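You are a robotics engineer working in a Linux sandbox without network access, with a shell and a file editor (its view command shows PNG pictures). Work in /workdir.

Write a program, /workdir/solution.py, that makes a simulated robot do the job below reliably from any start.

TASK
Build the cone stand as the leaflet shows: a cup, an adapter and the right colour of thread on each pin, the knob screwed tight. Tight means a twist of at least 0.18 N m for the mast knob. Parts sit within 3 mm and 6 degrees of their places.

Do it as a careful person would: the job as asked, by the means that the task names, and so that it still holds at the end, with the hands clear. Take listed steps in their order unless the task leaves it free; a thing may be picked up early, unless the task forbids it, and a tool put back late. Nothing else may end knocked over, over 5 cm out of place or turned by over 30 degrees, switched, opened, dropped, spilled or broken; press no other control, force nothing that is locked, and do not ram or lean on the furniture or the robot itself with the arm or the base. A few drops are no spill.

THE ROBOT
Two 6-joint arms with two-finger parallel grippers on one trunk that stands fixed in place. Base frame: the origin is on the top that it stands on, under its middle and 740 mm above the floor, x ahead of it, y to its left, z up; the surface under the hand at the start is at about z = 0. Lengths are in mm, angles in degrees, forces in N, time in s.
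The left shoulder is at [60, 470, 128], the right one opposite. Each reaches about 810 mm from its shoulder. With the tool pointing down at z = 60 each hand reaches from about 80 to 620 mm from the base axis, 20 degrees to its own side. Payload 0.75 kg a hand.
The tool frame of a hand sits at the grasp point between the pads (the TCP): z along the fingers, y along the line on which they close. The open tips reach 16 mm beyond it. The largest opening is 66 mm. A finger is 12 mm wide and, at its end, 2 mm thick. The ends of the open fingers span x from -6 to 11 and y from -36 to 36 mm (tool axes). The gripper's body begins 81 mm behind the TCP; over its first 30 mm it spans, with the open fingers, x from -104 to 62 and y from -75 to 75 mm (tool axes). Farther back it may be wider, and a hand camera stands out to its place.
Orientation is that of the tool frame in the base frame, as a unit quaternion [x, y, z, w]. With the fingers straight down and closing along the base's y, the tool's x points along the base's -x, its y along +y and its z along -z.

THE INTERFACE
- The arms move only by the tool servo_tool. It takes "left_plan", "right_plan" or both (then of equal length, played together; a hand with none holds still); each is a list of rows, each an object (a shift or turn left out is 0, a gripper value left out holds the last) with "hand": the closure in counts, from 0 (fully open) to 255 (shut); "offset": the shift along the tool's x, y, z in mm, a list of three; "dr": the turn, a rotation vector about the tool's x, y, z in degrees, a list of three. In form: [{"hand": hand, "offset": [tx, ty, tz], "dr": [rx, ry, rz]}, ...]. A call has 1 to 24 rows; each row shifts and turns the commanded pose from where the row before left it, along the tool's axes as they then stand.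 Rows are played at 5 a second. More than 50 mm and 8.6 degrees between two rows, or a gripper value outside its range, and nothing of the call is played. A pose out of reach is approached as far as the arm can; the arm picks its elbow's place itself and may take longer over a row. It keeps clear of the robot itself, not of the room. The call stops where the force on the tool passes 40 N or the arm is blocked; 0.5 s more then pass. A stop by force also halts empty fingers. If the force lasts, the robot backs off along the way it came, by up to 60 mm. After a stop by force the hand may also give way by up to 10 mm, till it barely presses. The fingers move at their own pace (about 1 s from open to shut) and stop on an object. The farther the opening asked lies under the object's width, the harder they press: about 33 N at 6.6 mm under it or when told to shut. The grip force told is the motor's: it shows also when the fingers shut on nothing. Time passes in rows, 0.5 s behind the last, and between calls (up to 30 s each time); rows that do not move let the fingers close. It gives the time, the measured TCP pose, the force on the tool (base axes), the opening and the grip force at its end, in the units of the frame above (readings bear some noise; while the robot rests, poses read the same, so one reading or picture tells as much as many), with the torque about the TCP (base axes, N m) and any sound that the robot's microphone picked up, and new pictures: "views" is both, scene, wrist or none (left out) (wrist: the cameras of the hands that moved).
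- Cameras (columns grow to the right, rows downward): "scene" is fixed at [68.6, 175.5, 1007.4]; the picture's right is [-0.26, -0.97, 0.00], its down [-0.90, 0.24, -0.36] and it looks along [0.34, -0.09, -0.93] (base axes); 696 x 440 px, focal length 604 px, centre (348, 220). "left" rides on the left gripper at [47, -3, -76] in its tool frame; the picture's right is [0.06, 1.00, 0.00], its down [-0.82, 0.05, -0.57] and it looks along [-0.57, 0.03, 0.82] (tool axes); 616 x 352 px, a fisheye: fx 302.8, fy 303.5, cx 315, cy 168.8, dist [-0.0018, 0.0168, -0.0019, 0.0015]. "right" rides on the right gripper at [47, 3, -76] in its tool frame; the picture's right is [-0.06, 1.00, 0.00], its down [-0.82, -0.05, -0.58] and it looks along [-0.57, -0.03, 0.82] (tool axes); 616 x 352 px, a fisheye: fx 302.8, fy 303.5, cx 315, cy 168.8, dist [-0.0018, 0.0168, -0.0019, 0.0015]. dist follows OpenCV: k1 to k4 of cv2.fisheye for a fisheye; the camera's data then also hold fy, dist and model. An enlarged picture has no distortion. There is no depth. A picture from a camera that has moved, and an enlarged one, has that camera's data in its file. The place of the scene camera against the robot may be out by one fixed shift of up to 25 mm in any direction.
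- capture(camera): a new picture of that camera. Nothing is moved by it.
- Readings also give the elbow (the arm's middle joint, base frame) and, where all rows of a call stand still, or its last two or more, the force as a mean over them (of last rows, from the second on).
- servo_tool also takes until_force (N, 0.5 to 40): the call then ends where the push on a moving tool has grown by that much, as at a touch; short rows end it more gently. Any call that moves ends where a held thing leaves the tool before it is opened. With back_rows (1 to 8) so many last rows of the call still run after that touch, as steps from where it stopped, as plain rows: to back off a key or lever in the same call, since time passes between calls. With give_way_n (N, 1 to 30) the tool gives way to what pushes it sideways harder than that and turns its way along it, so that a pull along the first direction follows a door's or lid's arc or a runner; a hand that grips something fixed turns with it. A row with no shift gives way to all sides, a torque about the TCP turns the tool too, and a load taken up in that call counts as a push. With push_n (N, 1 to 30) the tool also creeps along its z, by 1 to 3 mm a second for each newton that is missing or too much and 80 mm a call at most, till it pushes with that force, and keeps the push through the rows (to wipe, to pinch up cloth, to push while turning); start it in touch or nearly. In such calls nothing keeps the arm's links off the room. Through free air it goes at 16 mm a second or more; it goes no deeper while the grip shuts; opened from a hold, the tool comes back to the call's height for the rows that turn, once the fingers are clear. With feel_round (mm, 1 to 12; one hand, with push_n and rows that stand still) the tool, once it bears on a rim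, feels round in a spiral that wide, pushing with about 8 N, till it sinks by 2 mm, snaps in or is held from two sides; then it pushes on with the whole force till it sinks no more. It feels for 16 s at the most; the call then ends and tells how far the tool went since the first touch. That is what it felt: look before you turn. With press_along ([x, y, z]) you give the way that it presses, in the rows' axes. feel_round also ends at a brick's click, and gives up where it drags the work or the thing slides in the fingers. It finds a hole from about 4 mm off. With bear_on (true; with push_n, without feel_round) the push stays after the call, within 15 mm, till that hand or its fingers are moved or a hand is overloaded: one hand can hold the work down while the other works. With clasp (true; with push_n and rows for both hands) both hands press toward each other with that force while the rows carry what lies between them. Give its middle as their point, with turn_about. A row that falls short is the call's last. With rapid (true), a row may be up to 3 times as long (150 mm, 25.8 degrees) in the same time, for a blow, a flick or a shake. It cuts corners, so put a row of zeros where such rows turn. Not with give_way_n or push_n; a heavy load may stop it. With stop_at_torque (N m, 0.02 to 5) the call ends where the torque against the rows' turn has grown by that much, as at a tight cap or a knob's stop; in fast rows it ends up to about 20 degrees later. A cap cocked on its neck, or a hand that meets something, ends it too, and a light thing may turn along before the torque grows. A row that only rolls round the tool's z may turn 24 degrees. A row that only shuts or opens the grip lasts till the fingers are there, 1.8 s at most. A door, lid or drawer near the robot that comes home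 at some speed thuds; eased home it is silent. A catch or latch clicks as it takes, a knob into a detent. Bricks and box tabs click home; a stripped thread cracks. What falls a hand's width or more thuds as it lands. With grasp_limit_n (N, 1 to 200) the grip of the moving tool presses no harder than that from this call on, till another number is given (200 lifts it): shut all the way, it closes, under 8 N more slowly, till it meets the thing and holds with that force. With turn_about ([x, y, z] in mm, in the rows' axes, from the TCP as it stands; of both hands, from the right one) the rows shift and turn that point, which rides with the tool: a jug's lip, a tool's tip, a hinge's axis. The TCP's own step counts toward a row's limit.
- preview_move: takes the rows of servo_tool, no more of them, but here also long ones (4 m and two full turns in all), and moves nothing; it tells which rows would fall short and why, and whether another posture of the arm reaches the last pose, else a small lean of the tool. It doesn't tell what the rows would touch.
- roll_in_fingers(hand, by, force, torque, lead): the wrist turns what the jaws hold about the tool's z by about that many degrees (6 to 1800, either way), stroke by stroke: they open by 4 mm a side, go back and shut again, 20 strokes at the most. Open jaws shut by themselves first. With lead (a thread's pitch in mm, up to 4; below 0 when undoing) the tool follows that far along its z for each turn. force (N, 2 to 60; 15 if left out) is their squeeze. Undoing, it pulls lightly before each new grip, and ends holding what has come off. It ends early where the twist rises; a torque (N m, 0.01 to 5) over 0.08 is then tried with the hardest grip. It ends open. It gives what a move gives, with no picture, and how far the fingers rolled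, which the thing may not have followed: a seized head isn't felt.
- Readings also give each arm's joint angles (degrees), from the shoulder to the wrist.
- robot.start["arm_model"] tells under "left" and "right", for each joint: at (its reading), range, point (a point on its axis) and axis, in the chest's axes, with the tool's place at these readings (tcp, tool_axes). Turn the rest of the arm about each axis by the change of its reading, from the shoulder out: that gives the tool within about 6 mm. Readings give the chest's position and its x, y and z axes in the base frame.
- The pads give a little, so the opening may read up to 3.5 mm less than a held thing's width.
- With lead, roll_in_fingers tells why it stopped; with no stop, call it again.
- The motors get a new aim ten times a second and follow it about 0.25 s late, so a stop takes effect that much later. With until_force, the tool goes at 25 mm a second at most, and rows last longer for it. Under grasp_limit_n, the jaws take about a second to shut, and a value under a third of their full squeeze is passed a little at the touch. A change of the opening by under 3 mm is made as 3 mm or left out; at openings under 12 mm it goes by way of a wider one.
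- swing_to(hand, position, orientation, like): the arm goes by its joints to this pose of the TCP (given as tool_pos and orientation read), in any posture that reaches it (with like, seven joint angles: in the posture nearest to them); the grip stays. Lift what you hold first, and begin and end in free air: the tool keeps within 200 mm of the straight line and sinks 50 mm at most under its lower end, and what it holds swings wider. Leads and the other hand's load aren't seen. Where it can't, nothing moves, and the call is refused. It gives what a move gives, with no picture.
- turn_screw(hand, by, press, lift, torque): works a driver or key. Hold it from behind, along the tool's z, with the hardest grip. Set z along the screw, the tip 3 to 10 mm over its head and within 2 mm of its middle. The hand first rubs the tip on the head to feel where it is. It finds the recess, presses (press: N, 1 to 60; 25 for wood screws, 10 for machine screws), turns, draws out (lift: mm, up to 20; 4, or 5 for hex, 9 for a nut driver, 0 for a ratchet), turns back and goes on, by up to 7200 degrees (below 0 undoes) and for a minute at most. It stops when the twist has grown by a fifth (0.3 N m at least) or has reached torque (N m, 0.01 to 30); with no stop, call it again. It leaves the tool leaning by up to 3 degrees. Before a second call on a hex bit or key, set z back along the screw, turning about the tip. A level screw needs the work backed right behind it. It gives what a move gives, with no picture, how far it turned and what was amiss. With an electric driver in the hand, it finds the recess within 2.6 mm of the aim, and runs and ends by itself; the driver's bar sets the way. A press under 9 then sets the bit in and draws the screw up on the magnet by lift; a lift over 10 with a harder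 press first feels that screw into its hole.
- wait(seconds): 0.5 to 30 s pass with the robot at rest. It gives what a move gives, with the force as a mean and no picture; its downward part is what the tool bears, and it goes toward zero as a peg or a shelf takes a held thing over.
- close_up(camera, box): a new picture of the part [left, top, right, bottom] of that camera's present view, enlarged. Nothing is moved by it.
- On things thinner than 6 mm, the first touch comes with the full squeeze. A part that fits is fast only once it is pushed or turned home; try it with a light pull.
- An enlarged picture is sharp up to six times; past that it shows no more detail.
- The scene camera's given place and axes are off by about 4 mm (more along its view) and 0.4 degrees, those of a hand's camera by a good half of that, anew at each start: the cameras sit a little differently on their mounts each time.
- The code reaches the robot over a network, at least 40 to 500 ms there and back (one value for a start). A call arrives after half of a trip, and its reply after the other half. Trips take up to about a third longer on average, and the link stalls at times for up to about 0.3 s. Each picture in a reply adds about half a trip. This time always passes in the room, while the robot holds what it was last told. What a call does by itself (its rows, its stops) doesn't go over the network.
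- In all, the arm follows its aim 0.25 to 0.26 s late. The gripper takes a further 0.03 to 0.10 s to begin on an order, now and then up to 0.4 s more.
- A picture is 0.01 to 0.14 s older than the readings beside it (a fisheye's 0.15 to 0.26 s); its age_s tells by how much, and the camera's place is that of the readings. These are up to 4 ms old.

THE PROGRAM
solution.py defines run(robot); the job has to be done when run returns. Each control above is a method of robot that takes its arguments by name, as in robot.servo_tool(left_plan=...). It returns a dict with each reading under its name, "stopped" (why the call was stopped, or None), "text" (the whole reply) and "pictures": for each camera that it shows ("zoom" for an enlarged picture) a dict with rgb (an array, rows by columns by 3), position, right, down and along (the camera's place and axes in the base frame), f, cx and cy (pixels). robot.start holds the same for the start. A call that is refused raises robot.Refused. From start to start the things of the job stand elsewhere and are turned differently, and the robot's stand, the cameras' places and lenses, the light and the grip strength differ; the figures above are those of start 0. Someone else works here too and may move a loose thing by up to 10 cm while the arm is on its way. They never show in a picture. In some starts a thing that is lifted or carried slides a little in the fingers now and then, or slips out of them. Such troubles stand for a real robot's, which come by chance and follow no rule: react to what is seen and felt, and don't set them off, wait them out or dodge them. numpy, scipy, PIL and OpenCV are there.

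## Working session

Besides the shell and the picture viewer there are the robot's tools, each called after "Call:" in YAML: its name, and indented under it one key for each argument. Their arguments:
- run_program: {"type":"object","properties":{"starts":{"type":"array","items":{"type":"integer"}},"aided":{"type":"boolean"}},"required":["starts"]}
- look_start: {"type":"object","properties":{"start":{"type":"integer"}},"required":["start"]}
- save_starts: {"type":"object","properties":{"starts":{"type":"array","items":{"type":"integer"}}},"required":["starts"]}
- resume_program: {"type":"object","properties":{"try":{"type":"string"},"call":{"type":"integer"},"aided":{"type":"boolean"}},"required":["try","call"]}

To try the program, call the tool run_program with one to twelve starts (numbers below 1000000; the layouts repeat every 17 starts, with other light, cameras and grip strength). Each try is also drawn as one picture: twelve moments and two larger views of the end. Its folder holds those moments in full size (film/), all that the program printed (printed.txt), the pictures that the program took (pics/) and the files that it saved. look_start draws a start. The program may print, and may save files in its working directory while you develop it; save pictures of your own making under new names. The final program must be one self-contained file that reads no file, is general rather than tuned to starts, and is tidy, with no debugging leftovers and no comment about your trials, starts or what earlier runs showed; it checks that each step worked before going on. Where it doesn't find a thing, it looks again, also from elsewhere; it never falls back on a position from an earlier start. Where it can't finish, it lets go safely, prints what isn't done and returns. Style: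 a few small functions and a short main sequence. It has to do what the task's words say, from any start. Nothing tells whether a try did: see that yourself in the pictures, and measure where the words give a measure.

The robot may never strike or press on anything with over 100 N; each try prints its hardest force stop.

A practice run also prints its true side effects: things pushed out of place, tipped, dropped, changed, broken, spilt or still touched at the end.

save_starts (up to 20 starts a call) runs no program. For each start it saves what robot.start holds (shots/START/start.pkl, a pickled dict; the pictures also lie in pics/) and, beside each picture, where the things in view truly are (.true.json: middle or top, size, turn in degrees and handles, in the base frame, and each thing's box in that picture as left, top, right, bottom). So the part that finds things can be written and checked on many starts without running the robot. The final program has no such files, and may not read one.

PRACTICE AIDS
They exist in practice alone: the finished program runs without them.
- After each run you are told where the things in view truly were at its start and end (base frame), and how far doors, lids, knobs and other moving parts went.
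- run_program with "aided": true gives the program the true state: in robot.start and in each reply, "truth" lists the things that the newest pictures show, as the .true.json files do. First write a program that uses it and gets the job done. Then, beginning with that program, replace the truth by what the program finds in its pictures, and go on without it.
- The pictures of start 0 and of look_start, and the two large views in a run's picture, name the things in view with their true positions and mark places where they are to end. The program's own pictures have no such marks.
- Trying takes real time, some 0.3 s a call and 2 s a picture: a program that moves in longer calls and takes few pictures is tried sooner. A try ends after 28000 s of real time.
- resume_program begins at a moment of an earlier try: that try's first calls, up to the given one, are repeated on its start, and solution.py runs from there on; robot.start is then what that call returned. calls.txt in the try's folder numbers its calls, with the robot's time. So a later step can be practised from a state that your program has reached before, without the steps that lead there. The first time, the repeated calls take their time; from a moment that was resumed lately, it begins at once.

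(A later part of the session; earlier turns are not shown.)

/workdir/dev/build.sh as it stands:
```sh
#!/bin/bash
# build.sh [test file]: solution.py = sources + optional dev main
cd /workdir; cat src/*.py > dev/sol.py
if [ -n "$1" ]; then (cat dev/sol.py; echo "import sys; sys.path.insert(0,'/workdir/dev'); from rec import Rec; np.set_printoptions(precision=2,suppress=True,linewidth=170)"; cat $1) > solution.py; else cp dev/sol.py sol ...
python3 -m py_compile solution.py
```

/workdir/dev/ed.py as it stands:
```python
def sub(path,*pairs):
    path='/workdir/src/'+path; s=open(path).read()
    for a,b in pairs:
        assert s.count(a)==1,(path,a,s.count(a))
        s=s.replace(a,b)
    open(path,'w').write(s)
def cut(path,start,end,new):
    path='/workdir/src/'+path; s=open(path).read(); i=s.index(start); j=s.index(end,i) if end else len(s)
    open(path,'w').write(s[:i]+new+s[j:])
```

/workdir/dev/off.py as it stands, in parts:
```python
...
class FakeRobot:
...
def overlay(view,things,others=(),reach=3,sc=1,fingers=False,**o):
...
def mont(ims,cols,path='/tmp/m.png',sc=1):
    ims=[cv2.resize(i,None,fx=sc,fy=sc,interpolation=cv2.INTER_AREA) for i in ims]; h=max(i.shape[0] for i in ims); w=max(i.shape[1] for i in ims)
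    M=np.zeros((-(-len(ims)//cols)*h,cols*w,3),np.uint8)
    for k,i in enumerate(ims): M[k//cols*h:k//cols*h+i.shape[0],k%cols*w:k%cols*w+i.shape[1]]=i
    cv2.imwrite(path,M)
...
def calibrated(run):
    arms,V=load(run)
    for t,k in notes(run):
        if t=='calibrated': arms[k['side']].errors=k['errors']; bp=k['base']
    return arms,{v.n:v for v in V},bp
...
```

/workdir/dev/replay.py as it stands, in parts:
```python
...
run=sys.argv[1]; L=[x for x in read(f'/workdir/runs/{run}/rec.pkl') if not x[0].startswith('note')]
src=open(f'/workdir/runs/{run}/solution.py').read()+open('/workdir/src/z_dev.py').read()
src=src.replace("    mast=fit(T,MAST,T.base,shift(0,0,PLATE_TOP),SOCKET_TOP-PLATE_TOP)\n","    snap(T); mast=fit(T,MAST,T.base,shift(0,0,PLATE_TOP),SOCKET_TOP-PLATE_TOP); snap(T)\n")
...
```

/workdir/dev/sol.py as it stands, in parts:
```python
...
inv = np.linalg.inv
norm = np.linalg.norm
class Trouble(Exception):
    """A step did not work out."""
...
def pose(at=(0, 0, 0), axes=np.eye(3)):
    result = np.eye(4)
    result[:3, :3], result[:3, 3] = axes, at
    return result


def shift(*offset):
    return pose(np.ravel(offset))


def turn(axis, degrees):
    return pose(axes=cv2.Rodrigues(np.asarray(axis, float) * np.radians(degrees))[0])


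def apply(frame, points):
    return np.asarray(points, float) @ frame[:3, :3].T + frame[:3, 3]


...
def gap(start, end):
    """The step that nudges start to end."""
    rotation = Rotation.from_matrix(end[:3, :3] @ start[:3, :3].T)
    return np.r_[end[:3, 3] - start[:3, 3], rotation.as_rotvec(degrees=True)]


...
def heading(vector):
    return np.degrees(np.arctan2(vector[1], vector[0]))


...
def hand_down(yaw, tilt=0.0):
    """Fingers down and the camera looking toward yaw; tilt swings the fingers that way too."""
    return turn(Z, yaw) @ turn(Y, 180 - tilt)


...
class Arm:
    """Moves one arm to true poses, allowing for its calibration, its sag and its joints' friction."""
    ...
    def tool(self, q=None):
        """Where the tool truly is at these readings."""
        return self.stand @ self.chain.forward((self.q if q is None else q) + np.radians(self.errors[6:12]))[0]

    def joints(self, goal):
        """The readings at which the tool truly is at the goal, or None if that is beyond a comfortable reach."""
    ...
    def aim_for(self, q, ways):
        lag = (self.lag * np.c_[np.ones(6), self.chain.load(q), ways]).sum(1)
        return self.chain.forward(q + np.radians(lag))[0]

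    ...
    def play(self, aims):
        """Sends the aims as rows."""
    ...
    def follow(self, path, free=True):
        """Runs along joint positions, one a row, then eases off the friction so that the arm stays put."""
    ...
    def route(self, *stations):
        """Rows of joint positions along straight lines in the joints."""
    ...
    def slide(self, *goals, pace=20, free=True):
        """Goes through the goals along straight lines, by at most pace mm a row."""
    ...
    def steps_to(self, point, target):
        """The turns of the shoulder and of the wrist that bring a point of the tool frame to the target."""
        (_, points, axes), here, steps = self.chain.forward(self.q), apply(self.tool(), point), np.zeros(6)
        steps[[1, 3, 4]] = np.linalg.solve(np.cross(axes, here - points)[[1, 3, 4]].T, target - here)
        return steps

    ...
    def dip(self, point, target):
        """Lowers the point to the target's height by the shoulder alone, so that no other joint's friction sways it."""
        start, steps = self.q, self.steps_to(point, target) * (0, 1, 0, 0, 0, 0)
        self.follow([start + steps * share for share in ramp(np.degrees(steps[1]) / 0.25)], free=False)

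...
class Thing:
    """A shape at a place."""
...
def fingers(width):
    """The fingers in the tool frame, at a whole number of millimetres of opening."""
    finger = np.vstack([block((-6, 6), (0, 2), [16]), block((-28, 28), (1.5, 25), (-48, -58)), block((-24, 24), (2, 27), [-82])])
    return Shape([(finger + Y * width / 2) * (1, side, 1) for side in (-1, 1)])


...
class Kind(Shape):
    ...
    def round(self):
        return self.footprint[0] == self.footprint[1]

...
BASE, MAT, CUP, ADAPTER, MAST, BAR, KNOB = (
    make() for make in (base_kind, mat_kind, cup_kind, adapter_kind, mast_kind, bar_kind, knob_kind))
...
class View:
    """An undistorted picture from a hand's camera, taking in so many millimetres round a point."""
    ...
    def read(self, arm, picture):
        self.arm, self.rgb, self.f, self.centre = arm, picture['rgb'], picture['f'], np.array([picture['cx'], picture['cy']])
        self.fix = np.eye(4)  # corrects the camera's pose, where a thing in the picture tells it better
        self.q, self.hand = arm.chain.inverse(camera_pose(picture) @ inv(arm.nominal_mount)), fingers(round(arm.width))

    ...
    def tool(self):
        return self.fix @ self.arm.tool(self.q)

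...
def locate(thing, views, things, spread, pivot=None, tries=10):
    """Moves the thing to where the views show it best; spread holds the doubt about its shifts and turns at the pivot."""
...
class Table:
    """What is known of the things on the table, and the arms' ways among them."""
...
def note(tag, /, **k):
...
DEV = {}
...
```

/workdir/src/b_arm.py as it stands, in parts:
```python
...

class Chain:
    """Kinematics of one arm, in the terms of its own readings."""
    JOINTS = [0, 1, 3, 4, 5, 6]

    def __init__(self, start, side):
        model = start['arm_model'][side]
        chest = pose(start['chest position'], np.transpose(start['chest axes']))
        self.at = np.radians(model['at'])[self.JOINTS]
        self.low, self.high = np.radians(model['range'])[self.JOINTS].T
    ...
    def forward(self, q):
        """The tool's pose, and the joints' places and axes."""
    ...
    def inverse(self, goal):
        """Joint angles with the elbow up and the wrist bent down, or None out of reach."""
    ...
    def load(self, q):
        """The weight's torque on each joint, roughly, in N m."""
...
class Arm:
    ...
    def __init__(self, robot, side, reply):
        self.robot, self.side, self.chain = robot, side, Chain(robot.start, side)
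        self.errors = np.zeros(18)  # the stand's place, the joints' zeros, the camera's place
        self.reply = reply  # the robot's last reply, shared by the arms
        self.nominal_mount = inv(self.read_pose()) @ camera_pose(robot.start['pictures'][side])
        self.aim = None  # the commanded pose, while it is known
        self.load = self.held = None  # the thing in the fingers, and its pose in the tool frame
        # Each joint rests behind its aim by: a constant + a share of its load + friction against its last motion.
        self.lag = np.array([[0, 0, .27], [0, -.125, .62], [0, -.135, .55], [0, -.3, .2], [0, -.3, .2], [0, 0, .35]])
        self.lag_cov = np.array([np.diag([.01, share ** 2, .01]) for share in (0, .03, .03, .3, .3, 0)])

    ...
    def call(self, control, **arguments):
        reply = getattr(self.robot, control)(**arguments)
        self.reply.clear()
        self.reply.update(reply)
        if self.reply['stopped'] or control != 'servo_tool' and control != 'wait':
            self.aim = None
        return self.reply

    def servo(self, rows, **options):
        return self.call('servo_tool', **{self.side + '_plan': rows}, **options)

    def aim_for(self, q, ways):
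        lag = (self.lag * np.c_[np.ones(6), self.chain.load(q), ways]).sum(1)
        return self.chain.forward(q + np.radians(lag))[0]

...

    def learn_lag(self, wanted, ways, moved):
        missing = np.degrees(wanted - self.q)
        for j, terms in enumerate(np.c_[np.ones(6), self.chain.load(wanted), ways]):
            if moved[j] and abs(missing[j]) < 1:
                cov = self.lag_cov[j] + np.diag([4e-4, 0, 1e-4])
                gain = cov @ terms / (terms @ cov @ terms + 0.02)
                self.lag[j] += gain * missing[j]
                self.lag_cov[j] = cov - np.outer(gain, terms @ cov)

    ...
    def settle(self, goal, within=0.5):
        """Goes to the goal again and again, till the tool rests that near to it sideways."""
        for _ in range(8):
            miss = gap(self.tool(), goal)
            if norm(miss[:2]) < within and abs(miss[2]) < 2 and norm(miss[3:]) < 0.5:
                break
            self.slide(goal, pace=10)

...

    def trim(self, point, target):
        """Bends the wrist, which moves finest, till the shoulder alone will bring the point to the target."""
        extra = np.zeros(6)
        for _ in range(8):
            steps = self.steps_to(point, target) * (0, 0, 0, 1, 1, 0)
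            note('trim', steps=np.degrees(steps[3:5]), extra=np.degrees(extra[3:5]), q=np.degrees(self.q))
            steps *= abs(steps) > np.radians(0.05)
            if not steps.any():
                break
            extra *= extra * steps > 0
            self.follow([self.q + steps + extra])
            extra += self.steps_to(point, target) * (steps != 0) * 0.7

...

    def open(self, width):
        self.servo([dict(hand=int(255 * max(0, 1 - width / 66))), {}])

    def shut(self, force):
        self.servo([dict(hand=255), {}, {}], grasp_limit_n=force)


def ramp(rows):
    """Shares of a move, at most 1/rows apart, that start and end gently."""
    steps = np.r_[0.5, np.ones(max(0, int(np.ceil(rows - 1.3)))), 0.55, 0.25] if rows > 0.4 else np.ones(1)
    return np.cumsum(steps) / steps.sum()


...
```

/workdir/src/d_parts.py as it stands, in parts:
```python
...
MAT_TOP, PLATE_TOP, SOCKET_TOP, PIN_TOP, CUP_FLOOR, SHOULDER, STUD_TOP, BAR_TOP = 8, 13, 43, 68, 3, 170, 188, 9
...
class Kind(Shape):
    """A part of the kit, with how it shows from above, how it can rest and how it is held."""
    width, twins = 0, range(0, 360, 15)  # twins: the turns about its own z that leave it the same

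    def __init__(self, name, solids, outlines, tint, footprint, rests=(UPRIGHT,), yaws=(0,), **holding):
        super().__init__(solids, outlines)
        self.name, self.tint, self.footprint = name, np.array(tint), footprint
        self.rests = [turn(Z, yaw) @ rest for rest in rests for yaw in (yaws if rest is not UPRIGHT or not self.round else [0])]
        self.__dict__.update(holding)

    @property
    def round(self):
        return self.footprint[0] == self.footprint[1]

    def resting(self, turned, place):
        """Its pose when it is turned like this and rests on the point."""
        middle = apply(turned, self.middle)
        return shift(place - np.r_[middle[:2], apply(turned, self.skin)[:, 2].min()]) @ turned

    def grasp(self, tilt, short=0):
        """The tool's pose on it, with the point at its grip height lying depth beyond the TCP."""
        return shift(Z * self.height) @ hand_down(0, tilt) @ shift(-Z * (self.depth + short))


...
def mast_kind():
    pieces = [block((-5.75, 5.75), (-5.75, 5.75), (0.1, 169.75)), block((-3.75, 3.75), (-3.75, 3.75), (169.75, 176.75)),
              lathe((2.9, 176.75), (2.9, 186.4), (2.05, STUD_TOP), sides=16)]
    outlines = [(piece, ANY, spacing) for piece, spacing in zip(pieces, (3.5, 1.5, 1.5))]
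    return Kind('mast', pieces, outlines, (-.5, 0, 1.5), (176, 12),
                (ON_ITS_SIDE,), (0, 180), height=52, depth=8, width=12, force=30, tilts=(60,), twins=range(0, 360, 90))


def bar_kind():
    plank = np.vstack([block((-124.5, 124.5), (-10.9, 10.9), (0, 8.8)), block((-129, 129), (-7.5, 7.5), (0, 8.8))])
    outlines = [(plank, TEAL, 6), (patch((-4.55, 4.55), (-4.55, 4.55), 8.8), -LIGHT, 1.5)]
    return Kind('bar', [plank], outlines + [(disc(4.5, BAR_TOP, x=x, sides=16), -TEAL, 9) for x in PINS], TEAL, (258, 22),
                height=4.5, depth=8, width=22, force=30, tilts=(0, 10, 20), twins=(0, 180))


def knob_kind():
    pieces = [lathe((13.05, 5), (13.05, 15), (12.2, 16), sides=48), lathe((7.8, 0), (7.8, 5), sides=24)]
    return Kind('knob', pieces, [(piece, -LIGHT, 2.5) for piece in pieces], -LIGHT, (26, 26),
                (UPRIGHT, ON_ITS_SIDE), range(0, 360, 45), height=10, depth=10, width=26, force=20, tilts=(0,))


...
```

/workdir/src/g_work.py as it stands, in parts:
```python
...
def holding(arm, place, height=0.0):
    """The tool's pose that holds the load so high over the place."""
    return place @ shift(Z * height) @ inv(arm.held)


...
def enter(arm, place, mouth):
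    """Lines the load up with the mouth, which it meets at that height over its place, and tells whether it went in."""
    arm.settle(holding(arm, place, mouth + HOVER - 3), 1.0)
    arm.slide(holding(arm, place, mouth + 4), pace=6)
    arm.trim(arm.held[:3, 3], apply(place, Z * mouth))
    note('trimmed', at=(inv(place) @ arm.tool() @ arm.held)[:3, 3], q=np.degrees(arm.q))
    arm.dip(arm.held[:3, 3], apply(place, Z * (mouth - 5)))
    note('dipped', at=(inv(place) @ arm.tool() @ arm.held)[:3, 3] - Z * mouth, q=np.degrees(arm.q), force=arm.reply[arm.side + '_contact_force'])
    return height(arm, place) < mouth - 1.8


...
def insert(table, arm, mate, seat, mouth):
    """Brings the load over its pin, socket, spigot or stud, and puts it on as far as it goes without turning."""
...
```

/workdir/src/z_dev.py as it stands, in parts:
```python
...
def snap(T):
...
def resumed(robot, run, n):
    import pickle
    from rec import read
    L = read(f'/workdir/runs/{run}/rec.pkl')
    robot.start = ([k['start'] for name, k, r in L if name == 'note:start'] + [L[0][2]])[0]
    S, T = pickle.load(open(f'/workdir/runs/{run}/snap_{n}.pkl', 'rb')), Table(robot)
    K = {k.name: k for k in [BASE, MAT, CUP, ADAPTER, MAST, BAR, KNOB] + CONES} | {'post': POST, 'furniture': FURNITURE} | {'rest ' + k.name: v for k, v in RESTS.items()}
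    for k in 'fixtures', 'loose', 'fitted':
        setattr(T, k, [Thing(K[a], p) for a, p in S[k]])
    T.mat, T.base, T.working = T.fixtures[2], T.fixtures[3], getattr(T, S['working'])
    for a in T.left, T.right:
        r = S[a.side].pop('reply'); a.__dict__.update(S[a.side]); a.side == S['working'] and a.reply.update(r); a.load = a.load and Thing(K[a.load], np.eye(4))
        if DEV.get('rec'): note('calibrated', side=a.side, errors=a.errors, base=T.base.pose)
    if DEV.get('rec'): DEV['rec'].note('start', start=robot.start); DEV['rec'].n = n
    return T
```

```bash
cd /workdir; cat runs/021_start0/log.txt | cut -c1-200
```

```text
11 t v=[0.5 1. ] j4=[-0.17  0.07 -0.2   0.35  0.07 -0.42  0.09] j5=[ 0.21  0.13 -0.16  0.05 -0.21 -0.04  0.34]
20 t v=[0.5 1. ] j4=[ 0.14  0.12 -0.31  0.12  0.11  0.11 -0.23] j5=[-0.1  -0.12  0.14 -0.06 -0.08  0.05 -0.25]
29 t v=[0.5 1. ] j4=[-0.2   0.02  0.02  0.02  0.1  -0.02 -0.03] j5=[ 0.07 -0.06 -0.13 -0.16  0.57 -0.45  0.01]
38 t v=[0.5 1. ] j4=[-0.01 -0.02 -0.01 -0.06 -0.05  0.14 -0.08] j5=[ 0.3  -0.31  0.23 -0.05  0.04  0.13 -0.1 ]
47 t v=[0.5 1. ] j4=[-0.1   0.14 -0.15  0.12  0.06  0.06  0.03] j5=[ 0.13  0.13  0.02 -0.12 -0.17 -0.04 -0.01]
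56 t v=[0.5 1. ] j4=[-0.09  0.12 -0.17  0.35  0.05 -0.45  0.26] j5=[ 0.22  0.14 -0.19  0.13 -0.16  0.24 -0.1 ]
65 t v=[1 1] j4=[ 0.13 -0.08  0.2  -0.23  0.18 -0.11  0.1 ] j5=[ 0.22  0.13 -0.27  0.18  0.02 -0.01 -0.01]
72 t v=[1 1] j4=[-0.02 -0.    0.03  0.01 -0.04 -0.04] j5=[ 0.3  -0.2   0.32 -0.11  0.03  0.03]
81 t v=[1 1] j4=[ 0.04  0.06 -0.02 -0.   -0.    0.04 -0.  ] j5=[ 0.09  0.18 -0.12 -0.21 -0.12  0.53 -0.1 ]
90 t v=[1 1] j4=[ 0.15  0.08  0.02 -0.02  0.    0.   -0.02] j5=[ 0.21  0.07 -0.1   0.15 -0.29  0.27 -0.18]
99 t v=[1 1] j4=[ 0.04  0.04  0.02  0.    0.04 -0.18  0.37] j5=[ 0.09 -0.19 -0.09 -0.14  0.52 -0.2   0.11]
108 t v=[1 1] j4=[-0.34 -0.06 -0.04  0.14 -0.16  0.07  0.05] j5=[ 0.1  -0.02  0.   -0.02 -0.1  -0.13 -0.04]
117 t v=[0.5 0. ] j4=[ 0.68 -0.12 -0.11  0.18  0.16  0.13  0.09] j5=[ 0.26 -0.11 -0.04 -0.06  0.04  0.06  0.07]
126 t v=[0.5 0. ] j4=[ 0.09 -0.16  0.1  -0.05  0.03  0.05  0.09] j5=[ 0.1   0.13  0.13 -0.36  0.26 -0.41  0.29]
135 t v=[0.5 0. ] j4=[-0.06  0.2  -0.08 -0.1  -0.1   0.1  -0.01] j5=[ 0.14  0.13 -0.02 -0.09 -0.09 -0.1   0.11]
144 t v=[0.5 0. ] j4=[-0.15 -0.13  0.43 -0.09 -0.2   0.08  0.06] j5=[-0.34 -0.15  0.18  0.15  0.12 -0.32 -0.25]
153 t v=[0.5 0. ] j4=[-0.25  0.15 -0.01 -0.15  0.14 -0.12 -0.09] j5=[ 0.5  -0.35  0.57 -0.3   0.09 -0.38  0.03]
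162 t v=[0.5 0. ] j4=[-0.19  0.09 -0.19  0.03 -0.02  0.09  0.09] j5=[ 0.14  0.12  0.1   0.08 -0.44  0.13  0.13]
171 t v=[0 0] j4=[ 0.32  0.29 -0.03 -0.03 -0.03 -0.06 -0.08] j5=[-0.03  0.12 -0.08 -0.08 -0.15 -0.14 -0.06]
180 t v=[0 0] j4=[-0.04 -0.04 -0.02 -0.02 -0.02 -0.1   0.2 ] j5=[ 0.13  0.32 -0.06 -0.06 -0.06 -0.01 -0.11]
189 t v=[0 0] j4=[ 0.28 -0.03 -0.03 -0.03 -0.02 -0.06 -0.03] j5=[ 0.22  0.04  0.11  0.08 -0.26 -0.34  0.27]
198 t v=[0 0] j4=[ 0.15  0.13 -0.22  0.02  0.02  0.02  0.01] j5=[ 0.01  0.16  0.01 -0.08 -0.08 -0.08 -0.03]
207 t v=[0 0] j4=[ 0.    0.   -0.03 -0.09  0.06  0.07  0.02] j5=[ 0.17  0.17  0.15 -0.28 -0.03  0.18 -0.27]
216 t v=[0 0] j4=[ 0.07  0.07  0.07  0.09 -0.03 -0.24 -0.02] j5=[ 0.06  0.09 -0.06  0.24 -0.15 -0.27  0.05]
```

```bash
cd /workdir && cat > dev/x7.py <<'E'
def run(robot):
    robot=DEV['rec']=Rec(robot); T=Table(robot); arm=T.left; rng=np.random.default_rng(1); P=np.array([0,0,20.]); W=np.array([0,0,0,1,1,0.])
    home=shift(377,150,228)@hand_down(-90)
    arm.follow(arm.route(arm.q,arm.joints(home)))
    for prof,ease in ([-1,-1,0,0,0],1),([-1,-1,-.5,-.2,0,0,0],1),([-1,-1,0,0],0),([-1.5,-1.5,-1.,-.5,0,0],0):
        for k in range(4):
            arm.slide(shift(0,0,15)@home); arm.slide(home,pace=6)
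            target=apply(arm.tool(),P)+np.r_[rng.normal(size=2)*.8,-3]
            goal=arm.q; log=[]
            for it in range(6):
                steps=arm.steps_to(P,target)*W; log.append(np.degrees(steps[3:5]))
                goal=goal+steps*(1 if it<2 else .5)
                arm.play([arm.aim_for(goal+np.radians(p)*W,W*(1 if i>1 else -1)) for i,p in enumerate(prof)]+[arm.aim_for(goal,0*W)]*ease)
            log.append(np.degrees(arm.steps_to(P,target)[3:5]))
            arm.dip(P,target-3*Z); log.append(np.degrees(arm.steps_to(P,target)[3:5]))
            note('t',v=(len(prof),ease),j4=np.array(log)[:,0],j5=np.array(log)[:,1])
E
dev/build.sh dev/x7.py
```

```text
(no output)
```

Call:
run_program:
  starts: [0]
  aided: true

```text
start 0: the program ran to its end; ended at 279 s after 146 calls; force stops 0; side effects: none; picture: runs/022_start0/film.png
truly, at the start (base frame, mm): cone stand base middle [377.0, 150.0, 42.0], turned -90.0 degrees; spool cup middle [487.0, 355.0, 14.0], turned 90.0 degrees; cone adapter middle [322.0, 360.0, 26.0], turned 90.0 degrees; red embroidery cone middle [495.0, -225.0, 17.0], turned 168.0 degrees; spool cup middle [405.0, 355.0, 14.0], turned 90.0 degrees; cone adapter middle [254.0, 360.0, 26.0], turned 90.0 degrees; yellow embroidery cone middle [434.0, -40.0, 41.0], turned -78.0 degrees; spool cup middle [487.0, 435.0, 14.0], turned 90.0 degrees; cone adapter middle [322.0, 430.0, 26.0], turned 90.0 degrees; green embroidery cone middle [369.0, -119.0, 41.0], turned -89.0 degrees; spool cup middle [405.0, 435.0, 14.0], turned 90.0 degrees; cone adapter middle [254.0, 430.0, 26.0], turned 90.0 degrees; blue embroidery cone middle [367.0, -55.0, 41.0], turned 90.0 degrees; square mast middle [267.0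, 146.0, 24.0], turned 127.0 degrees; thread guide bar middle [487.0, 150.0, 23.0], turned -90.0 degrees; mast knob middle [297.0, -79.0, 16.0], turned 25.0 degrees
truly, at the end (base frame, mm): cone stand base middle [377.0, 150.0, 42.0], turned -90.0 degrees; spool cup middle [487.0, 355.0, 14.0], turned 90.0 degrees; cone adapter middle [322.0, 360.0, 26.0], turned 90.0 degrees; red embroidery cone middle [495.0, -225.0, 17.0], turned 168.0 degrees; spool cup middle [405.0, 355.0, 14.0], turned 90.0 degrees; cone adapter middle [254.0, 360.0, 26.0], turned 90.0 degrees; yellow embroidery cone middle [434.0, -40.0, 41.0], turned -78.0 degrees; spool cup middle [487.0, 435.0, 14.0], turned 90.0 degrees; cone adapter middle [322.0, 430.0, 26.0], turned 90.0 degrees; green embroidery cone middle [369.0, -119.0, 41.0], turned -89.0 degrees; spool cup middle [405.0, 435.0, 14.0], turned 90.0 degrees; cone adapter middle [254.0, 430.0, 26.0], turned 90.0 degrees; blue embroidery cone middle [367.0, -55.0, 41.0], turned 90.0 degrees; square mast middle [267.0, 146.0, 24.0], turned 127.0 degrees; thread guide bar middle [487.0, 150.0, 23.0], turned -90.0 degrees; mast knob middle [297.0, -79.0, 16.0], turned 25.0 degrees
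```

```bash
cd /workdir; cat runs/022_start0/log.txt | cut -c1-200
```

```text
11 t v=[5 1] j4=[-0.17  0.    0.02  0.13 -0.09  0.04 -0.14 -0.17] j5=[ 0.21  0.02  0.09  0.07  0.11  0.2  -0.2  -0.17]
20 t v=[5 1] j4=[ 0.14 -0.22  0.17 -0.08  0.11 -0.16  0.12  0.2 ] j5=[-0.1   0.02  0.08 -0.3   0.01  0.    0.38  0.4 ]
29 t v=[5 1] j4=[-0.2  -0.25  0.17  0.11  0.16  0.08  0.02 -0.12] j5=[ 0.07  0.34  0.08 -0.21 -0.5   0.05  0.12 -0.05]
38 t v=[5 1] j4=[-0.01 -0.18 -0.06  0.06  0.05  0.17 -0.02 -0.21] j5=[ 0.3   0.2  -0.08  0.08 -0.09 -0.12  0.01 -0.28]
47 t v=[7 1] j4=[-0.1  -0.12  0.01  0.03 -0.22  0.15  0.11 -0.14] j5=[ 0.13 -0.05  0.14  0.05  0.01  0.13 -0.11 -0.44]
56 t v=[7 1] j4=[-0.09 -0.1  -0.14 -0.1  -0.05  0.16  0.04 -0.16] j5=[ 0.21  0.08 -0.14 -0.07  0.06 -0.08  0.05 -0.13]
65 t v=[7 1] j4=[ 0.13 -0.15  0.07 -0.09 -0.03 -0.01 -0.15 -0.27] j5=[ 0.22  0.2  -0.18  0.04  0.05  0.07  0.02 -0.07]
74 t v=[7 1] j4=[-0.02 -0.32  0.04  0.17 -0.07  0.1  -0.15 -0.21] j5=[ 0.3  -0.08  0.19 -0.12  0.25 -0.12 -0.18 -0.22]
83 t v=[4 0] j4=[ 0.04 -0.04 -0.25 -0.22 -0.07 -0.05  0.18 -0.1 ] j5=[ 0.09  0.19  0.29 -0.14 -0.16 -0.14  0.26 -0.03]
92 t v=[4 0] j4=[ 0.15  0.11 -0.28 -0.11  0.01 -0.07  0.03 -0.13] j5=[ 0.21 -0.18 -0.07 -0.1   0.26  0.39  0.08 -0.16]
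101 t v=[4 0] j4=[ 0.04 -0.5   0.12  0.25 -0.14 -0.04  0.14 -0.14] j5=[ 0.09  0.13 -0.07 -0.07 -0.08 -0.01  0.22 -0.14]
110 t v=[4 0] j4=[-0.34 -0.17 -0.31  0.13  0.36 -0.07 -0.28 -0.51] j5=[ 0.1   0.15 -0.41 -0.01 -0.16  0.28  0.08 -0.04]
119 t v=[6 0] j4=[ 0.68 -0.21 -0.12 -0.2   0.31 -0.22 -0.01 -0.14] j5=[ 0.25  0.14  0.22 -0.18  0.27 -0.27 -0.39 -0.71]
128 t v=[6 0] j4=[ 0.09  0.11 -0.17 -0.16 -0.07 -0.04 -0.28 -0.38] j5=[ 0.1  -0.08  0.12  0.    0.    0.07  0.21  0.17]
137 t v=[6 0] j4=[-0.06 -0.19  0.17 -0.09 -0.19 -0.05 -0.05 -0.31] j5=[ 0.14  0.18  0.04  0.02 -0.57 -0.21  0.01 -0.37]
146 t v=[6 0] j4=[-0.15 -0.24  0.03 -0.03  0.06 -0.34 -0.07 -0.37] j5=[-0.34 -0.07 -0.21 -0.26  0.51 -0.09  0.16  0.2 ]
```

```bash
cd /workdir/dev && python3 - <<'E'
from off import *
L=read('/workdir/runs/022_start0/rec.pkl'); a=Arm(FakeRobot(L[0][2]),'left',{}) if 0 else Arm(FakeRobot(L[0][2]),'left',dict(L[0][2]))
R=[r for n,k,r in L if r and 'n' in r]; D=[];E=[]
for n in range(11,147,9):
    qs=[]
    for r in R[n-2:n]:
        a.reply=r; qs.append(np.degrees(a.q))
    D.append(qs[1]-qs[0]); E.append((np.array(R[n-1]['left_joint angles'])-R[n-2]['left_joint angles'])[[0,1,3,4,5,6]])
print(np.mean(D,0),np.std(D,0)); print(np.mean(E,0),np.std(E,0)); print(np.array(E)[:8])
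E
```

```text
[0.01 0.74 0.04 0.15 0.13 0.03] [0.04 0.18 0.17 0.09 0.24 0.07]
[0.01 0.76 0.01 0.12 0.17 0.01] [0.03 0.19 0.17 0.11 0.21 0.06]
[[ 0.   0.8  0.   0.1  0.   0. ]
 [ 0.   1.2 -0.1 -0.1  0.   0. ]
 [ 0.   0.8  0.   0.2  0.3  0. ]
 [ 0.   0.6 -0.4  0.2  0.7  0. ]
 [ 0.   0.7 -0.1  0.2  0.3  0. ]
 [ 0.   0.9  0.   0.1  0.2  0. ]
 [ 0.   0.8  0.   0.   0.1  0. ]
 [ 0.   1.   0.   0.   0.1  0. ]]
```

```bash
cd /workdir/dev && python3 - <<'E'
from ed import *
cut('b_arm.py','    def aim_for(','    def learn_lag(','''    def aim_for(self, q, ways=np.zeros(6)):
        """The joint angles to command for the arm to get to q, with its joints moving these ways."""
        return q + np.radians((self.lag * np.c_[np.ones(6), self.chain.load(q), ways]).sum(1))

    def take_aim(self):
        """Makes the command known, if it isn't, by giving the one that holds the arm where it is."""
        if self.aim is None:
            aim = self.aim_for(self.q)
            goal = self.chain.forward(aim)[0]
            self.call('swing_to', hand=self.side, position=goal[:3, 3].tolist(), like=self.reply[self.side + '_joint angles'],
                      orientation=Rotation.from_matrix(goal[:3, :3]).as_quat().tolist())
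            self.aim = aim

    def play(self, aims):
        """Sends the aims as rows."""
        poses, self.aim = [self.chain.forward(aim)[0] for aim in (self.aim, *aims)], aims[-1]
        steps = [gap(np.eye(4), inv(start) @ end) for start, end in zip(poses, poses[1:])]
        for first in range(0, len(steps), 24):
            if self.servo([dict(offset=step[:3].tolist(), dr=step[3:].tolist()) for step in steps[first:first + 24]])['stopped']:
                raise Trouble('a move was stopped: ' + self.reply['stopped'])

    def follow(self, path, free=True, joints=True):
        """Runs the joints along a path, one point a row, then eases off the friction so that the arm stays put."""
        self.take_aim()
        start, ways, aims = self.q, np.zeros(6), []
        last = start.copy()
        for q in path:
            moving = abs(q - last) > np.radians(0.03)
            ways[moving], last[moving] = np.sign(q - last)[moving], q[moving]
            aims.append(self.aim_for(q, ways))
        self.play(np.where(joints, aims + aims[-1:] * 2 + [self.aim_for(path[-1])], self.aim))
        if free:
            self.learn_lag(path[-1], ways, abs(self.q - start) > np.radians(0.5))

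''')
cut('b_arm.py','    def trim(','    def open(','''    def trim(self, point, target, within):
        """Bends the wrist, which moves finest, till the shoulder alone will bring the point that near to the target."""
        extra = np.zeros(6)
        for _ in range(12):
            steps = self.steps_to(point, target) * (0, 0, 0, 1, 1, 0)
            note('trim', steps=np.degrees(steps[3:5]), extra=np.degrees(extra[3:5]))
            if norm(steps) * WRIST_LEVER < within:
                break
            steps *= abs(steps) * WRIST_LEVER > within * 0.6
            extra *= extra * steps > 0
            self.follow([self.q + steps + extra], joints=steps != 0)
            extra += 0.7 * self.steps_to(point, target) * (self.steps_to(point, target) * steps > 0)

    def dip(self, point, target):
        """Lowers the point to the target's height by the shoulder alone, so that no other joint's friction sways it."""
        start, steps = self.q, self.steps_to(point, target) * (0, 1, 0, 0, 0, 0)
        self.follow([start + steps * share for share in ramp(np.degrees(steps[1]) / 0.25)], free=False, joints=steps != 0)

    def roll(self, angle, pace, sink=0.0, **options):
        """Rolls the wrist toward a joint angle for one call, by at most pace a row; tells whether it was stopped."""
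        self.take_aim()
        way = np.clip(np.degrees(self.aim[5]) - angle, -24 * pace, 24 * pace)
        rows = int(abs(way) / pace - 1e-6) + 1
        self.aim = None if sink else self.aim - np.radians([0, 0, 0, 0, 0, way])
        return self.servo([dict(dr=[0, 0, way / rows], offset=[0, 0, sink / rows])] * rows, **options)['stopped']

''')
sub('b_arm.py',("self.aim = None  # the commanded pose, while it is known","self.aim = None  # the commanded joint angles, while they are known"),
("class Chain:","WRIST_LEVER, ROLL_LIMIT = 195, 162\n\n\nclass Chain:"))
sub('g_work.py',("arm.trim(arm.held[:3, 3], apply(place, Z * mouth))","arm.trim(arm.held[:3, 3], apply(place, Z * mouth), arm.load.shape.play)"))
sub('d_parts.py',("    width, twins = 0, range(0, 360, 15)","    width, play, twins = 0, 0.7, range(0, 360, 15)"),
("tilts=(60,), twins","play=0.3, tilts=(60,), twins"),("force=30, tilts=(0, 10, 20), twins","force=30, play=0.35, tilts=(0, 10, 20), twins"),("force=20, tilts=(0,))","force=20, play=0.3, tilts=(0,))"))
sub('z_dev.py',("a.load = a.load and","a.aim = a.aim if a.aim is None or a.aim.shape == (6,) else a.chain.inverse(a.aim); a.load = a.load and"))
E
cat > x6.py <<'E'
def run(robot):
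    robot=DEV['rec']=Rec(robot); T=resumed(robot,'014_start0',474); mast,bar=T.fitted[-2:]
    arm=T.left; R=T.right; mouth=STUD_TOP-SHOULDER-BAR_TOP
    seat=shift(0,0,SHOULDER+BAR_TOP); seat=min((seat@turn(Z,y) for y in range(360)),key=lambda p: norm(gap(holding(arm,mast.pose@p,13),arm.tool())[3:]))
    arm.slide(shift(12*Z)@arm.tool())
    place=insert(T,arm,mast,seat,mouth); P=apply(place,Z*10)
    say=lambda t: note(t,at=(inv(place)@arm.tool())[:3,3],w=arm.width,Tq=arm.reply['left_ft_torque'],F=arm.reply['left_contact_force'],q=arm.reply['left_joint angles'][6],heard=arm.reply.get('heard'),t=arm.reply['time'])
    arm.roll(-ROLL_LIMIT,8,sink=3); say('first'); View(R,P,25)
    def regrip(force):
        arm.open(36); arm.roll(ROLL_LIMIT,23)
        arm.settle(shift(apply(place,Z*24))@hand_down(heading(-arm.tool()[:,0])),1.0); arm.shut(force); say('gripped')
    for i in range(12):
        regrip(12)
        st=arm.roll(-ROLL_LIMIT,16,stop_at_torque=.12); say('stroke')
        if i%3==0 or st: View(R,P,25)
        if st: break
    regrip(30)
    for i in range(30):
        arm.roll(np.degrees(arm.aim[5])-3,1.5); say('slow')
        if abs(arm.reply['left_ft_torque'][2])>.33: break
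    arm.open(40); say('open'); arm.slide(shift(40*Z)@arm.tool()); View(R,P,25); snap(T)
E
./build.sh dev/x6.py
```

```text
(no output)
```

Call:
resume_program:
  try: "014_start0"
  call: 474

```text
start 0: the program ran to its end; ended at 1044 s after 77 calls; force stops 0; side effects: none; picture: runs/023_start0/film.png
truly, at the start (base frame, mm): cone stand base middle [377.0, 150.0, 42.0], turned -90.0 degrees; spool cup middle [487.0, 355.0, 14.0], turned 90.0 degrees; cone adapter middle [322.0, 360.0, 26.0], turned 90.0 degrees; red embroidery cone middle [495.0, -225.0, 17.0], turned 168.0 degrees; spool cup middle [405.0, 355.0, 14.0], turned 90.0 degrees; cone adapter middle [254.0, 360.0, 26.0], turned 90.0 degrees; yellow embroidery cone middle [434.0, -40.0, 41.0], turned -78.0 degrees; spool cup middle [487.0, 435.0, 14.0], turned 90.0 degrees; cone adapter middle [322.0, 430.0, 26.0], turned 90.0 degrees; green embroidery cone middle [369.0, -119.0, 41.0], turned -89.0 degrees; spool cup middle [405.0, 435.0, 14.0], turned 90.0 degrees; cone adapter middle [254.0, 430.0, 26.0], turned 90.0 degrees; blue embroidery cone middle [367.0, -55.0, 41.0], turned 90.0 degrees; square mast middle [267.0, 146.0, 24.0], turned 127.0 degrees; thread guide bar middle [487.0, 150.0, 23.0], turned -90.0 degrees; mast knob middle [297.0, -79.0, 16.0], turned 25.0 degrees
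truly, at the end (base frame, mm): cone stand base middle [377.0, 150.0, 42.0], turned -90.0 degrees; spool cup middle [378.0, 202.0, 27.0], turned 1.0 degrees; cone adapter middle [378.0, 202.0, 42.0], turned 91.0 degrees; red embroidery cone middle [378.0, 263.0, 57.0], turned -86.0 degrees; spool cup middle [378.0, 264.0, 27.0], turned 9.0 degrees; yellow embroidery cone middle [379.0, 201.0, 57.0], turned -31.0 degrees; spool cup middle [378.0, 98.0, 27.0], turned -30.0 degrees; green embroidery cone middle [378.0, 97.0, 57.0], turned -61.0 degrees; spool cup middle [377.0, 37.0, 27.0], turned -45.0 degrees; blue embroidery cone middle [378.0, 35.0, 57.0], turned 86.0 degrees; square mast middle [377.0, 150.0, 115.0], turned 0.0 degrees; thread guide bar middle [377.0, 150.0, 195.0], turned -95.0 degrees; mast knob middle [377.0, 150.0, 208.0], turned -27.0 degrees; cone stand parts board middle [372.0, 150.0, 9.0], turned -90.0 degrees; cone stand leaflet middle [642.0, 150.0, 133.0], turned -90.0 degrees
```

```bash
cd /workdir; cat runs/023_start0/log.txt | cut -c1-200 | tail -n +3
```

```text
477   fit gauge knob score=0.80 tries=10 moved=[ 0.4   0.02  3.25 -0.03 -1.75  0.  ]
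480   fit witness mast score=0.79 tries=10 moved=[-1.21  1.08 -0.29 -0.02 -0.01  0.09]
483   fit witness mast score=0.72 tries=10 moved=[ 0.1  -0.51  0.02  0.01 -0.04 -1.91]
483   fit witness knob score=0.64 tries=10 moved=[-0.15 -0.34  1.58 -0.45 -1.23  0.01]
487 trim steps=[-0.06  0.58] extra=[0. 0.]
488 trim steps=[-0.12  0.03] extra=[-0.08  0.02]
489 trim steps=[0.16 0.1 ] extra=[-0.08  0.  ]
490 trim steps=[-0.19 -0.05] extra=[-0.  0.]
491 trim steps=[ 0.09 -0.06] extra=[0. 0.]
492 trim steps=[ 0.04 -0.06] extra=[ 0.03 -0.04]
492 trimmed at=[-0.97 -0.74 14.1 ] q=[ 44.58  21.06  59.47   1.52 102.47 -43.34]
493 dipped at=[ 1.71  1.45 -2.41] q=[ 44.63  21.95  59.54   1.52 101.84 -43.31] force=[ 0.2 -0.5  1.4]
494 first at=[ 2.13  2.4  27.96] w=24.40 Tq=[0.07 0.04 0.07] F=[ 1.5 -1.9  6.4] q=-161.40 heard=None t=931.50
505 gripped at=[ 0.24  0.46 23.41] w=24.40 Tq=[ 0.03 -0.03  0.01] F=[ 0.8  0.1 -0.1] q=160.80 heard=None t=948.40
506 stroke at=[-0.47  0.27 23.49] w=24.40 Tq=[0.   0.05 0.04] F=[-0.8  0.3  0.1] q=-161.40 heard=None t=953.20
510 gripped at=[ 0.44  0.97 24.02] w=24.40 Tq=[0.09 0.07 0.04] F=[ 1.5 -1.4  0. ] q=161.90 heard=None t=960.30
511 stroke at=[-0.78  0.17 23.59] w=24.40 Tq=[-0.06 -0.02  0.02] F=[-0.7 -0.6 -0.3] q=-161.40 heard=None t=965.10
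516 gripped at=[-0.07  0.95 23.1 ] w=25.00 Tq=[ 0.06  0.01 -0.01] F=[ 1.1 -0.4  0.4] q=161.90 heard=None t=974.90
517 stroke at=[-0.27  0.57 23.19] w=25.00 Tq=[-0.04  0.01  0.04] F=[ 0.4 -1.2  0.2] q=-161.50 heard=None t=979.70
520 gripped at=[-0.36 -0.04 23.7 ] w=25.00 Tq=[ 0.01 -0.03  0.09] F=[-1.   0.3 -0.8] q=161.80 heard=None t=986.50
521 stroke at=[-0.37  0.27 23.69] w=25.00 Tq=[-0.11  0.    0.02] F=[-1.4  0.5 -0.4] q=-161.40 heard=None t=991.30
526 gripped at=[-0.17  0.66 24.49] w=25.20 Tq=[0.05 0.01 0.08] F=[ 1.3 -0.3 -0.6] q=161.80 heard=None t=999.80
527 stroke at=[-0.57  0.27 24.39] w=25.20 Tq=[-0.01  0.07  0.06] F=[-1.1  0.7  0.1] q=-161.30 heard=None t=1004.60
531 gripped at=[ 0.35  0.77 26.01] w=25.20 Tq=[0.06 0.05 0.02] F=[ 0.  -1.1  0. ] q=161.60 heard=None t=1013.00
532 stroke at=[ 0.64  1.09 25.71] w=25.20 Tq=[-0.04  0.03  0.04] F=[ 1.2 -1.   0.7] q=-161.40 heard=None t=1017.80
537 gripped at=[ 0.34  0.77 24.8 ] w=25.40 Tq=[ 0.02  0.06 -0.02] F=[ 1.1 -2.2  1. ] q=161.30 heard=None t=1027.40
538   [servo_tool stopped: stopped in row 10 (left hand): the torque grew by the amount asked; the commanded pose is now the measured one]
538 stroke at=[-0.5   0.15 24.9 ] w=25.20 Tq=[-0.02  0.05 -0.11] F=[ 1.  -0.7  0. ] q=27.10 heard=None t=1030.10
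543 gripped at=[-0.46 -0.33 25.09] w=24.60 Tq=[-0.08 -0.1  -0.03] F=[0.5 1.1 0.3] q=162.00 heard=None t=1035.60
544 slow at=[-0.16 -0.24 25.07] w=24.60 Tq=[-0.07  0.07  0.04] F=[-1.2 -0.9  0.4] q=159.50 heard=None t=1036.60
545 slow at=[-0.06 -0.24 25.07] w=24.60 Tq=[0.1  0.03 0.15] F=[ 1.  -1.6  1. ] q=156.40 heard=None t=1037.60
546 slow at=[-0.16 -0.34 25.08] w=24.60 Tq=[-0.12  0.11  0.23] F=[-0.6 -0.8 -0.3] q=153.90 heard=None t=1038.60
547 slow at=[-0.36 -0.34 25.08] w=24.60 Tq=[ 0.04 -0.06  0.25] F=[ 0.2 -1.  -0.5] q=150.70 heard=None t=1039.60
548 slow at=[-0.26 -0.34 25.06] w=24.60 Tq=[0.1  0.01 0.37] F=[ 1.5 -2.2  0.8] q=147.70 heard=None t=1040.60
549 open at=[-0.67  0.36 25.11] w=39.60 Tq=[-0.01 -0.02  0.04] F=[ 0.4 -2.2  0.3] q=147.40 heard=None t=1041.80
551 snap fitted=14
```

```bash
cd /workdir/dev && cat > t18.py <<'E'
from off import *
arms,V,bp=calibrated('023_start0'); ims=[]
for n,v in V.items():
    if v.side=='right':
        mast=Thing(MAST,bp@shift(0,0,13)); bar=Thing(BAR,bp@shift(0,0,183)); knob=Thing(KNOB,bp@shift(0,0,194))
        s=locate(mast,[v],[bar,knob],(2,2,1,.1,.1,3),shift(apply(mast.pose,Z*180))); bar.pose=shift(mast.pose[:3,3]-bp[:3,3]-13*Z)@bar.pose
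        s2=locate(bar,[v],[knob,mast],(.7,.7,.7,.5,.5,4))
        print(n,'%.2f %.2f'%(s,s2),'mast yaw %.1f bar yaw %.1f'%(gap(bp,mast.pose)[5],gap(bp,bar.pose)[5]))
        im=overlay(v,[mast,bar],[knob])[::-1,::-1]; ims.append(cv2.resize(im,(480,480),interpolation=cv2.INTER_AREA))
mont([ims[0],ims[2],ims[-1]],3)
E
python3 t18.py | grep -v fit; ls ../runs/023_start0 ../runs/023_start0/film | tr '\n' ' '
```

```text
480 0.69 0.90 mast yaw 1.0 bar yaw -0.4
483 0.44 0.89 mast yaw -0.5 bar yaw -0.5
495 0.50 0.65 mast yaw -0.2 bar yaw -1.3
507 0.47 0.61 mast yaw -0.1 bar yaw -3.6
522 0.47 0.29 mast yaw -0.6 bar yaw -3.8
539 0.41 0.68 mast yaw -0.3 bar yaw -2.4
551 0.44 0.82 mast yaw -0.3 bar yaw -5.4
../runs/023_start0: calls.txt film film.png log.txt pics printed.txt rec.pkl snap_551.pkl solution.py  ../runs/023_start0/film: 00_892s.png 01_892s.png 02_940s.png 03_940s.png 04_940s.png 05_991s.png 06_991s.png 07_1044s.png 08_1044s.png 09_1044s.png 10_1044s.png 11_1044s.png 
```

View /tmp/m.png

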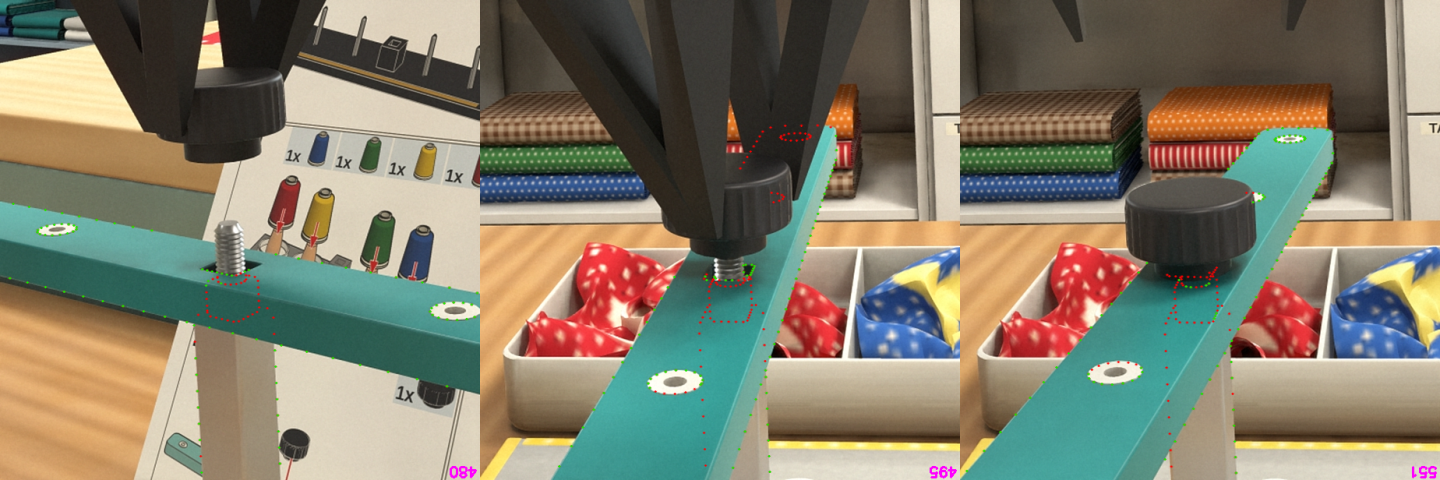

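```bash
cd /workdir/dev && cat > x6.py <<'E'
def run(robot):
    robot=DEV['rec']=Rec(robot); T=resumed(robot,'014_start0',474); mast,bar=T.fitted[-2:]
    arm=T.left; R=T.right; mouth=STUD_TOP-SHOULDER-BAR_TOP
    seat=shift(0,0,SHOULDER+BAR_TOP); seat=min((seat@turn(Z,y) for y in range(360)),key=lambda p: norm(gap(holding(arm,mast.pose@p,13),arm.tool())[3:]))
    arm.slide(shift(12*Z)@arm.tool())
    place=insert(T,arm,mast,seat,mouth); P=apply(place,Z*10)
    def say(t,look=True):
        tr=b=None
        if look:
            v=View(R,P,65); tr={x['name'].split()[-1]:(x.get('yaw'),x.get('tilt'),x['centre'][2]) for x in robot.last.get('truth',[]) if x['name'] in('square mast','thread guide bar','mast knob')}
            B=Thing(BAR,bar.pose); s=locate(B,[v],[Thing(KNOB,place),Thing(fingers(round(arm.width)),arm.tool())],(1.5,1.5,.7,.5,.5,3)); b=gap(T.base.pose,B.pose)[5]
        note(t,Tq=arm.reply['left_ft_torque'][2],q=arm.reply['left_joint angles'][6],heard=arm.reply.get('heard'),bar=b,tr=tr); return b
    say('in'); arm.roll(-ROLL_LIMIT,8,sink=3); say('first')
    def regrip(force):
        arm.open(36); arm.roll(ROLL_LIMIT,23)
        arm.settle(shift(apply(place,Z*24))@hand_down(heading(-arm.tool()[:,0])),1.0); arm.shut(force)
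    for i in range(12):
        regrip(12)
        st=arm.roll(-ROLL_LIMIT,16,stop_at_torque=.12); say('stroke',i<2 or st)
        if st: break
    regrip(30); say('gripped')
    for i in range(30):
        arm.roll(np.degrees(arm.aim[5])-3,1.5); say('slow',False)
        if arm.reply['left_ft_torque'][2]>.33: break
    say('tight')
    for i in range(12):
        arm.roll(np.degrees(arm.aim[5])+2.5,1.5)
        if say('back')>-1 or arm.reply['left_ft_torque'][2]<-.13: break
    arm.open(40); say('open'); arm.slide(shift(40*Z)@arm.tool()); say('clear')
E
./build.sh dev/x6.py
```

```text
(no output)
```

Call:
resume_program:
  try: "014_start0"
  call: 474
  aided: true

```text
start 0: the program ran to its end; ended at 1044 s after 85 calls; force stops 0; side effects: none; picture: runs/024_start0/film.png
truly, at the start (base frame, mm): cone stand base middle [377.0, 150.0, 42.0], turned -90.0 degrees; spool cup middle [487.0, 355.0, 14.0], turned 90.0 degrees; cone adapter middle [322.0, 360.0, 26.0], turned 90.0 degrees; red embroidery cone middle [495.0, -225.0, 17.0], turned 168.0 degrees; spool cup middle [405.0, 355.0, 14.0], turned 90.0 degrees; cone adapter middle [254.0, 360.0, 26.0], turned 90.0 degrees; yellow embroidery cone middle [434.0, -40.0, 41.0], turned -78.0 degrees; spool cup middle [487.0, 435.0, 14.0], turned 90.0 degrees; cone adapter middle [322.0, 430.0, 26.0], turned 90.0 degrees; green embroidery cone middle [369.0, -119.0, 41.0], turned -89.0 degrees; spool cup middle [405.0, 435.0, 14.0], turned 90.0 degrees; cone adapter middle [254.0, 430.0, 26.0], turned 90.0 degrees; blue embroidery cone middle [367.0, -55.0, 41.0], turned 90.0 degrees; square mast middle [267.0, 146.0, 24.0], turned 127.0 degrees; thread guide bar middle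 [487.0, 150.0, 23.0], turned -90.0 degrees; mast knob middle [297.0, -79.0, 16.0], turned 25.0 degrees
truly, at the end (base frame, mm): cone stand base middle [377.0, 150.0, 42.0], turned -90.0 degrees; spool cup middle [378.0, 202.0, 27.0], turned 1.0 degrees; cone adapter middle [378.0, 202.0, 42.0], turned 91.0 degrees; red embroidery cone middle [378.0, 263.0, 57.0], turned -86.0 degrees; spool cup middle [378.0, 264.0, 27.0], turned 9.0 degrees; yellow embroidery cone middle [379.0, 201.0, 57.0], turned -31.0 degrees; spool cup middle [378.0, 98.0, 27.0], turned -30.0 degrees; green embroidery cone middle [378.0, 97.0, 57.0], turned -61.0 degrees; spool cup middle [377.0, 37.0, 27.0], turned -45.0 degrees; blue embroidery cone middle [378.0, 35.0, 57.0], turned 86.0 degrees; square mast middle [377.0, 150.0, 115.0], turned 1.0 degrees; thread guide bar middle [377.0, 150.0, 195.0], turned -92.0 degrees; mast knob middle [377.0, 150.0, 208.0], turned -28.0 degrees; cone stand parts board middle [372.0, 150.0, 9.0], turned -90.0 degrees; cone stand leaflet middle [642.0, 150.0, 133.0], turned -90.0 degrees
```

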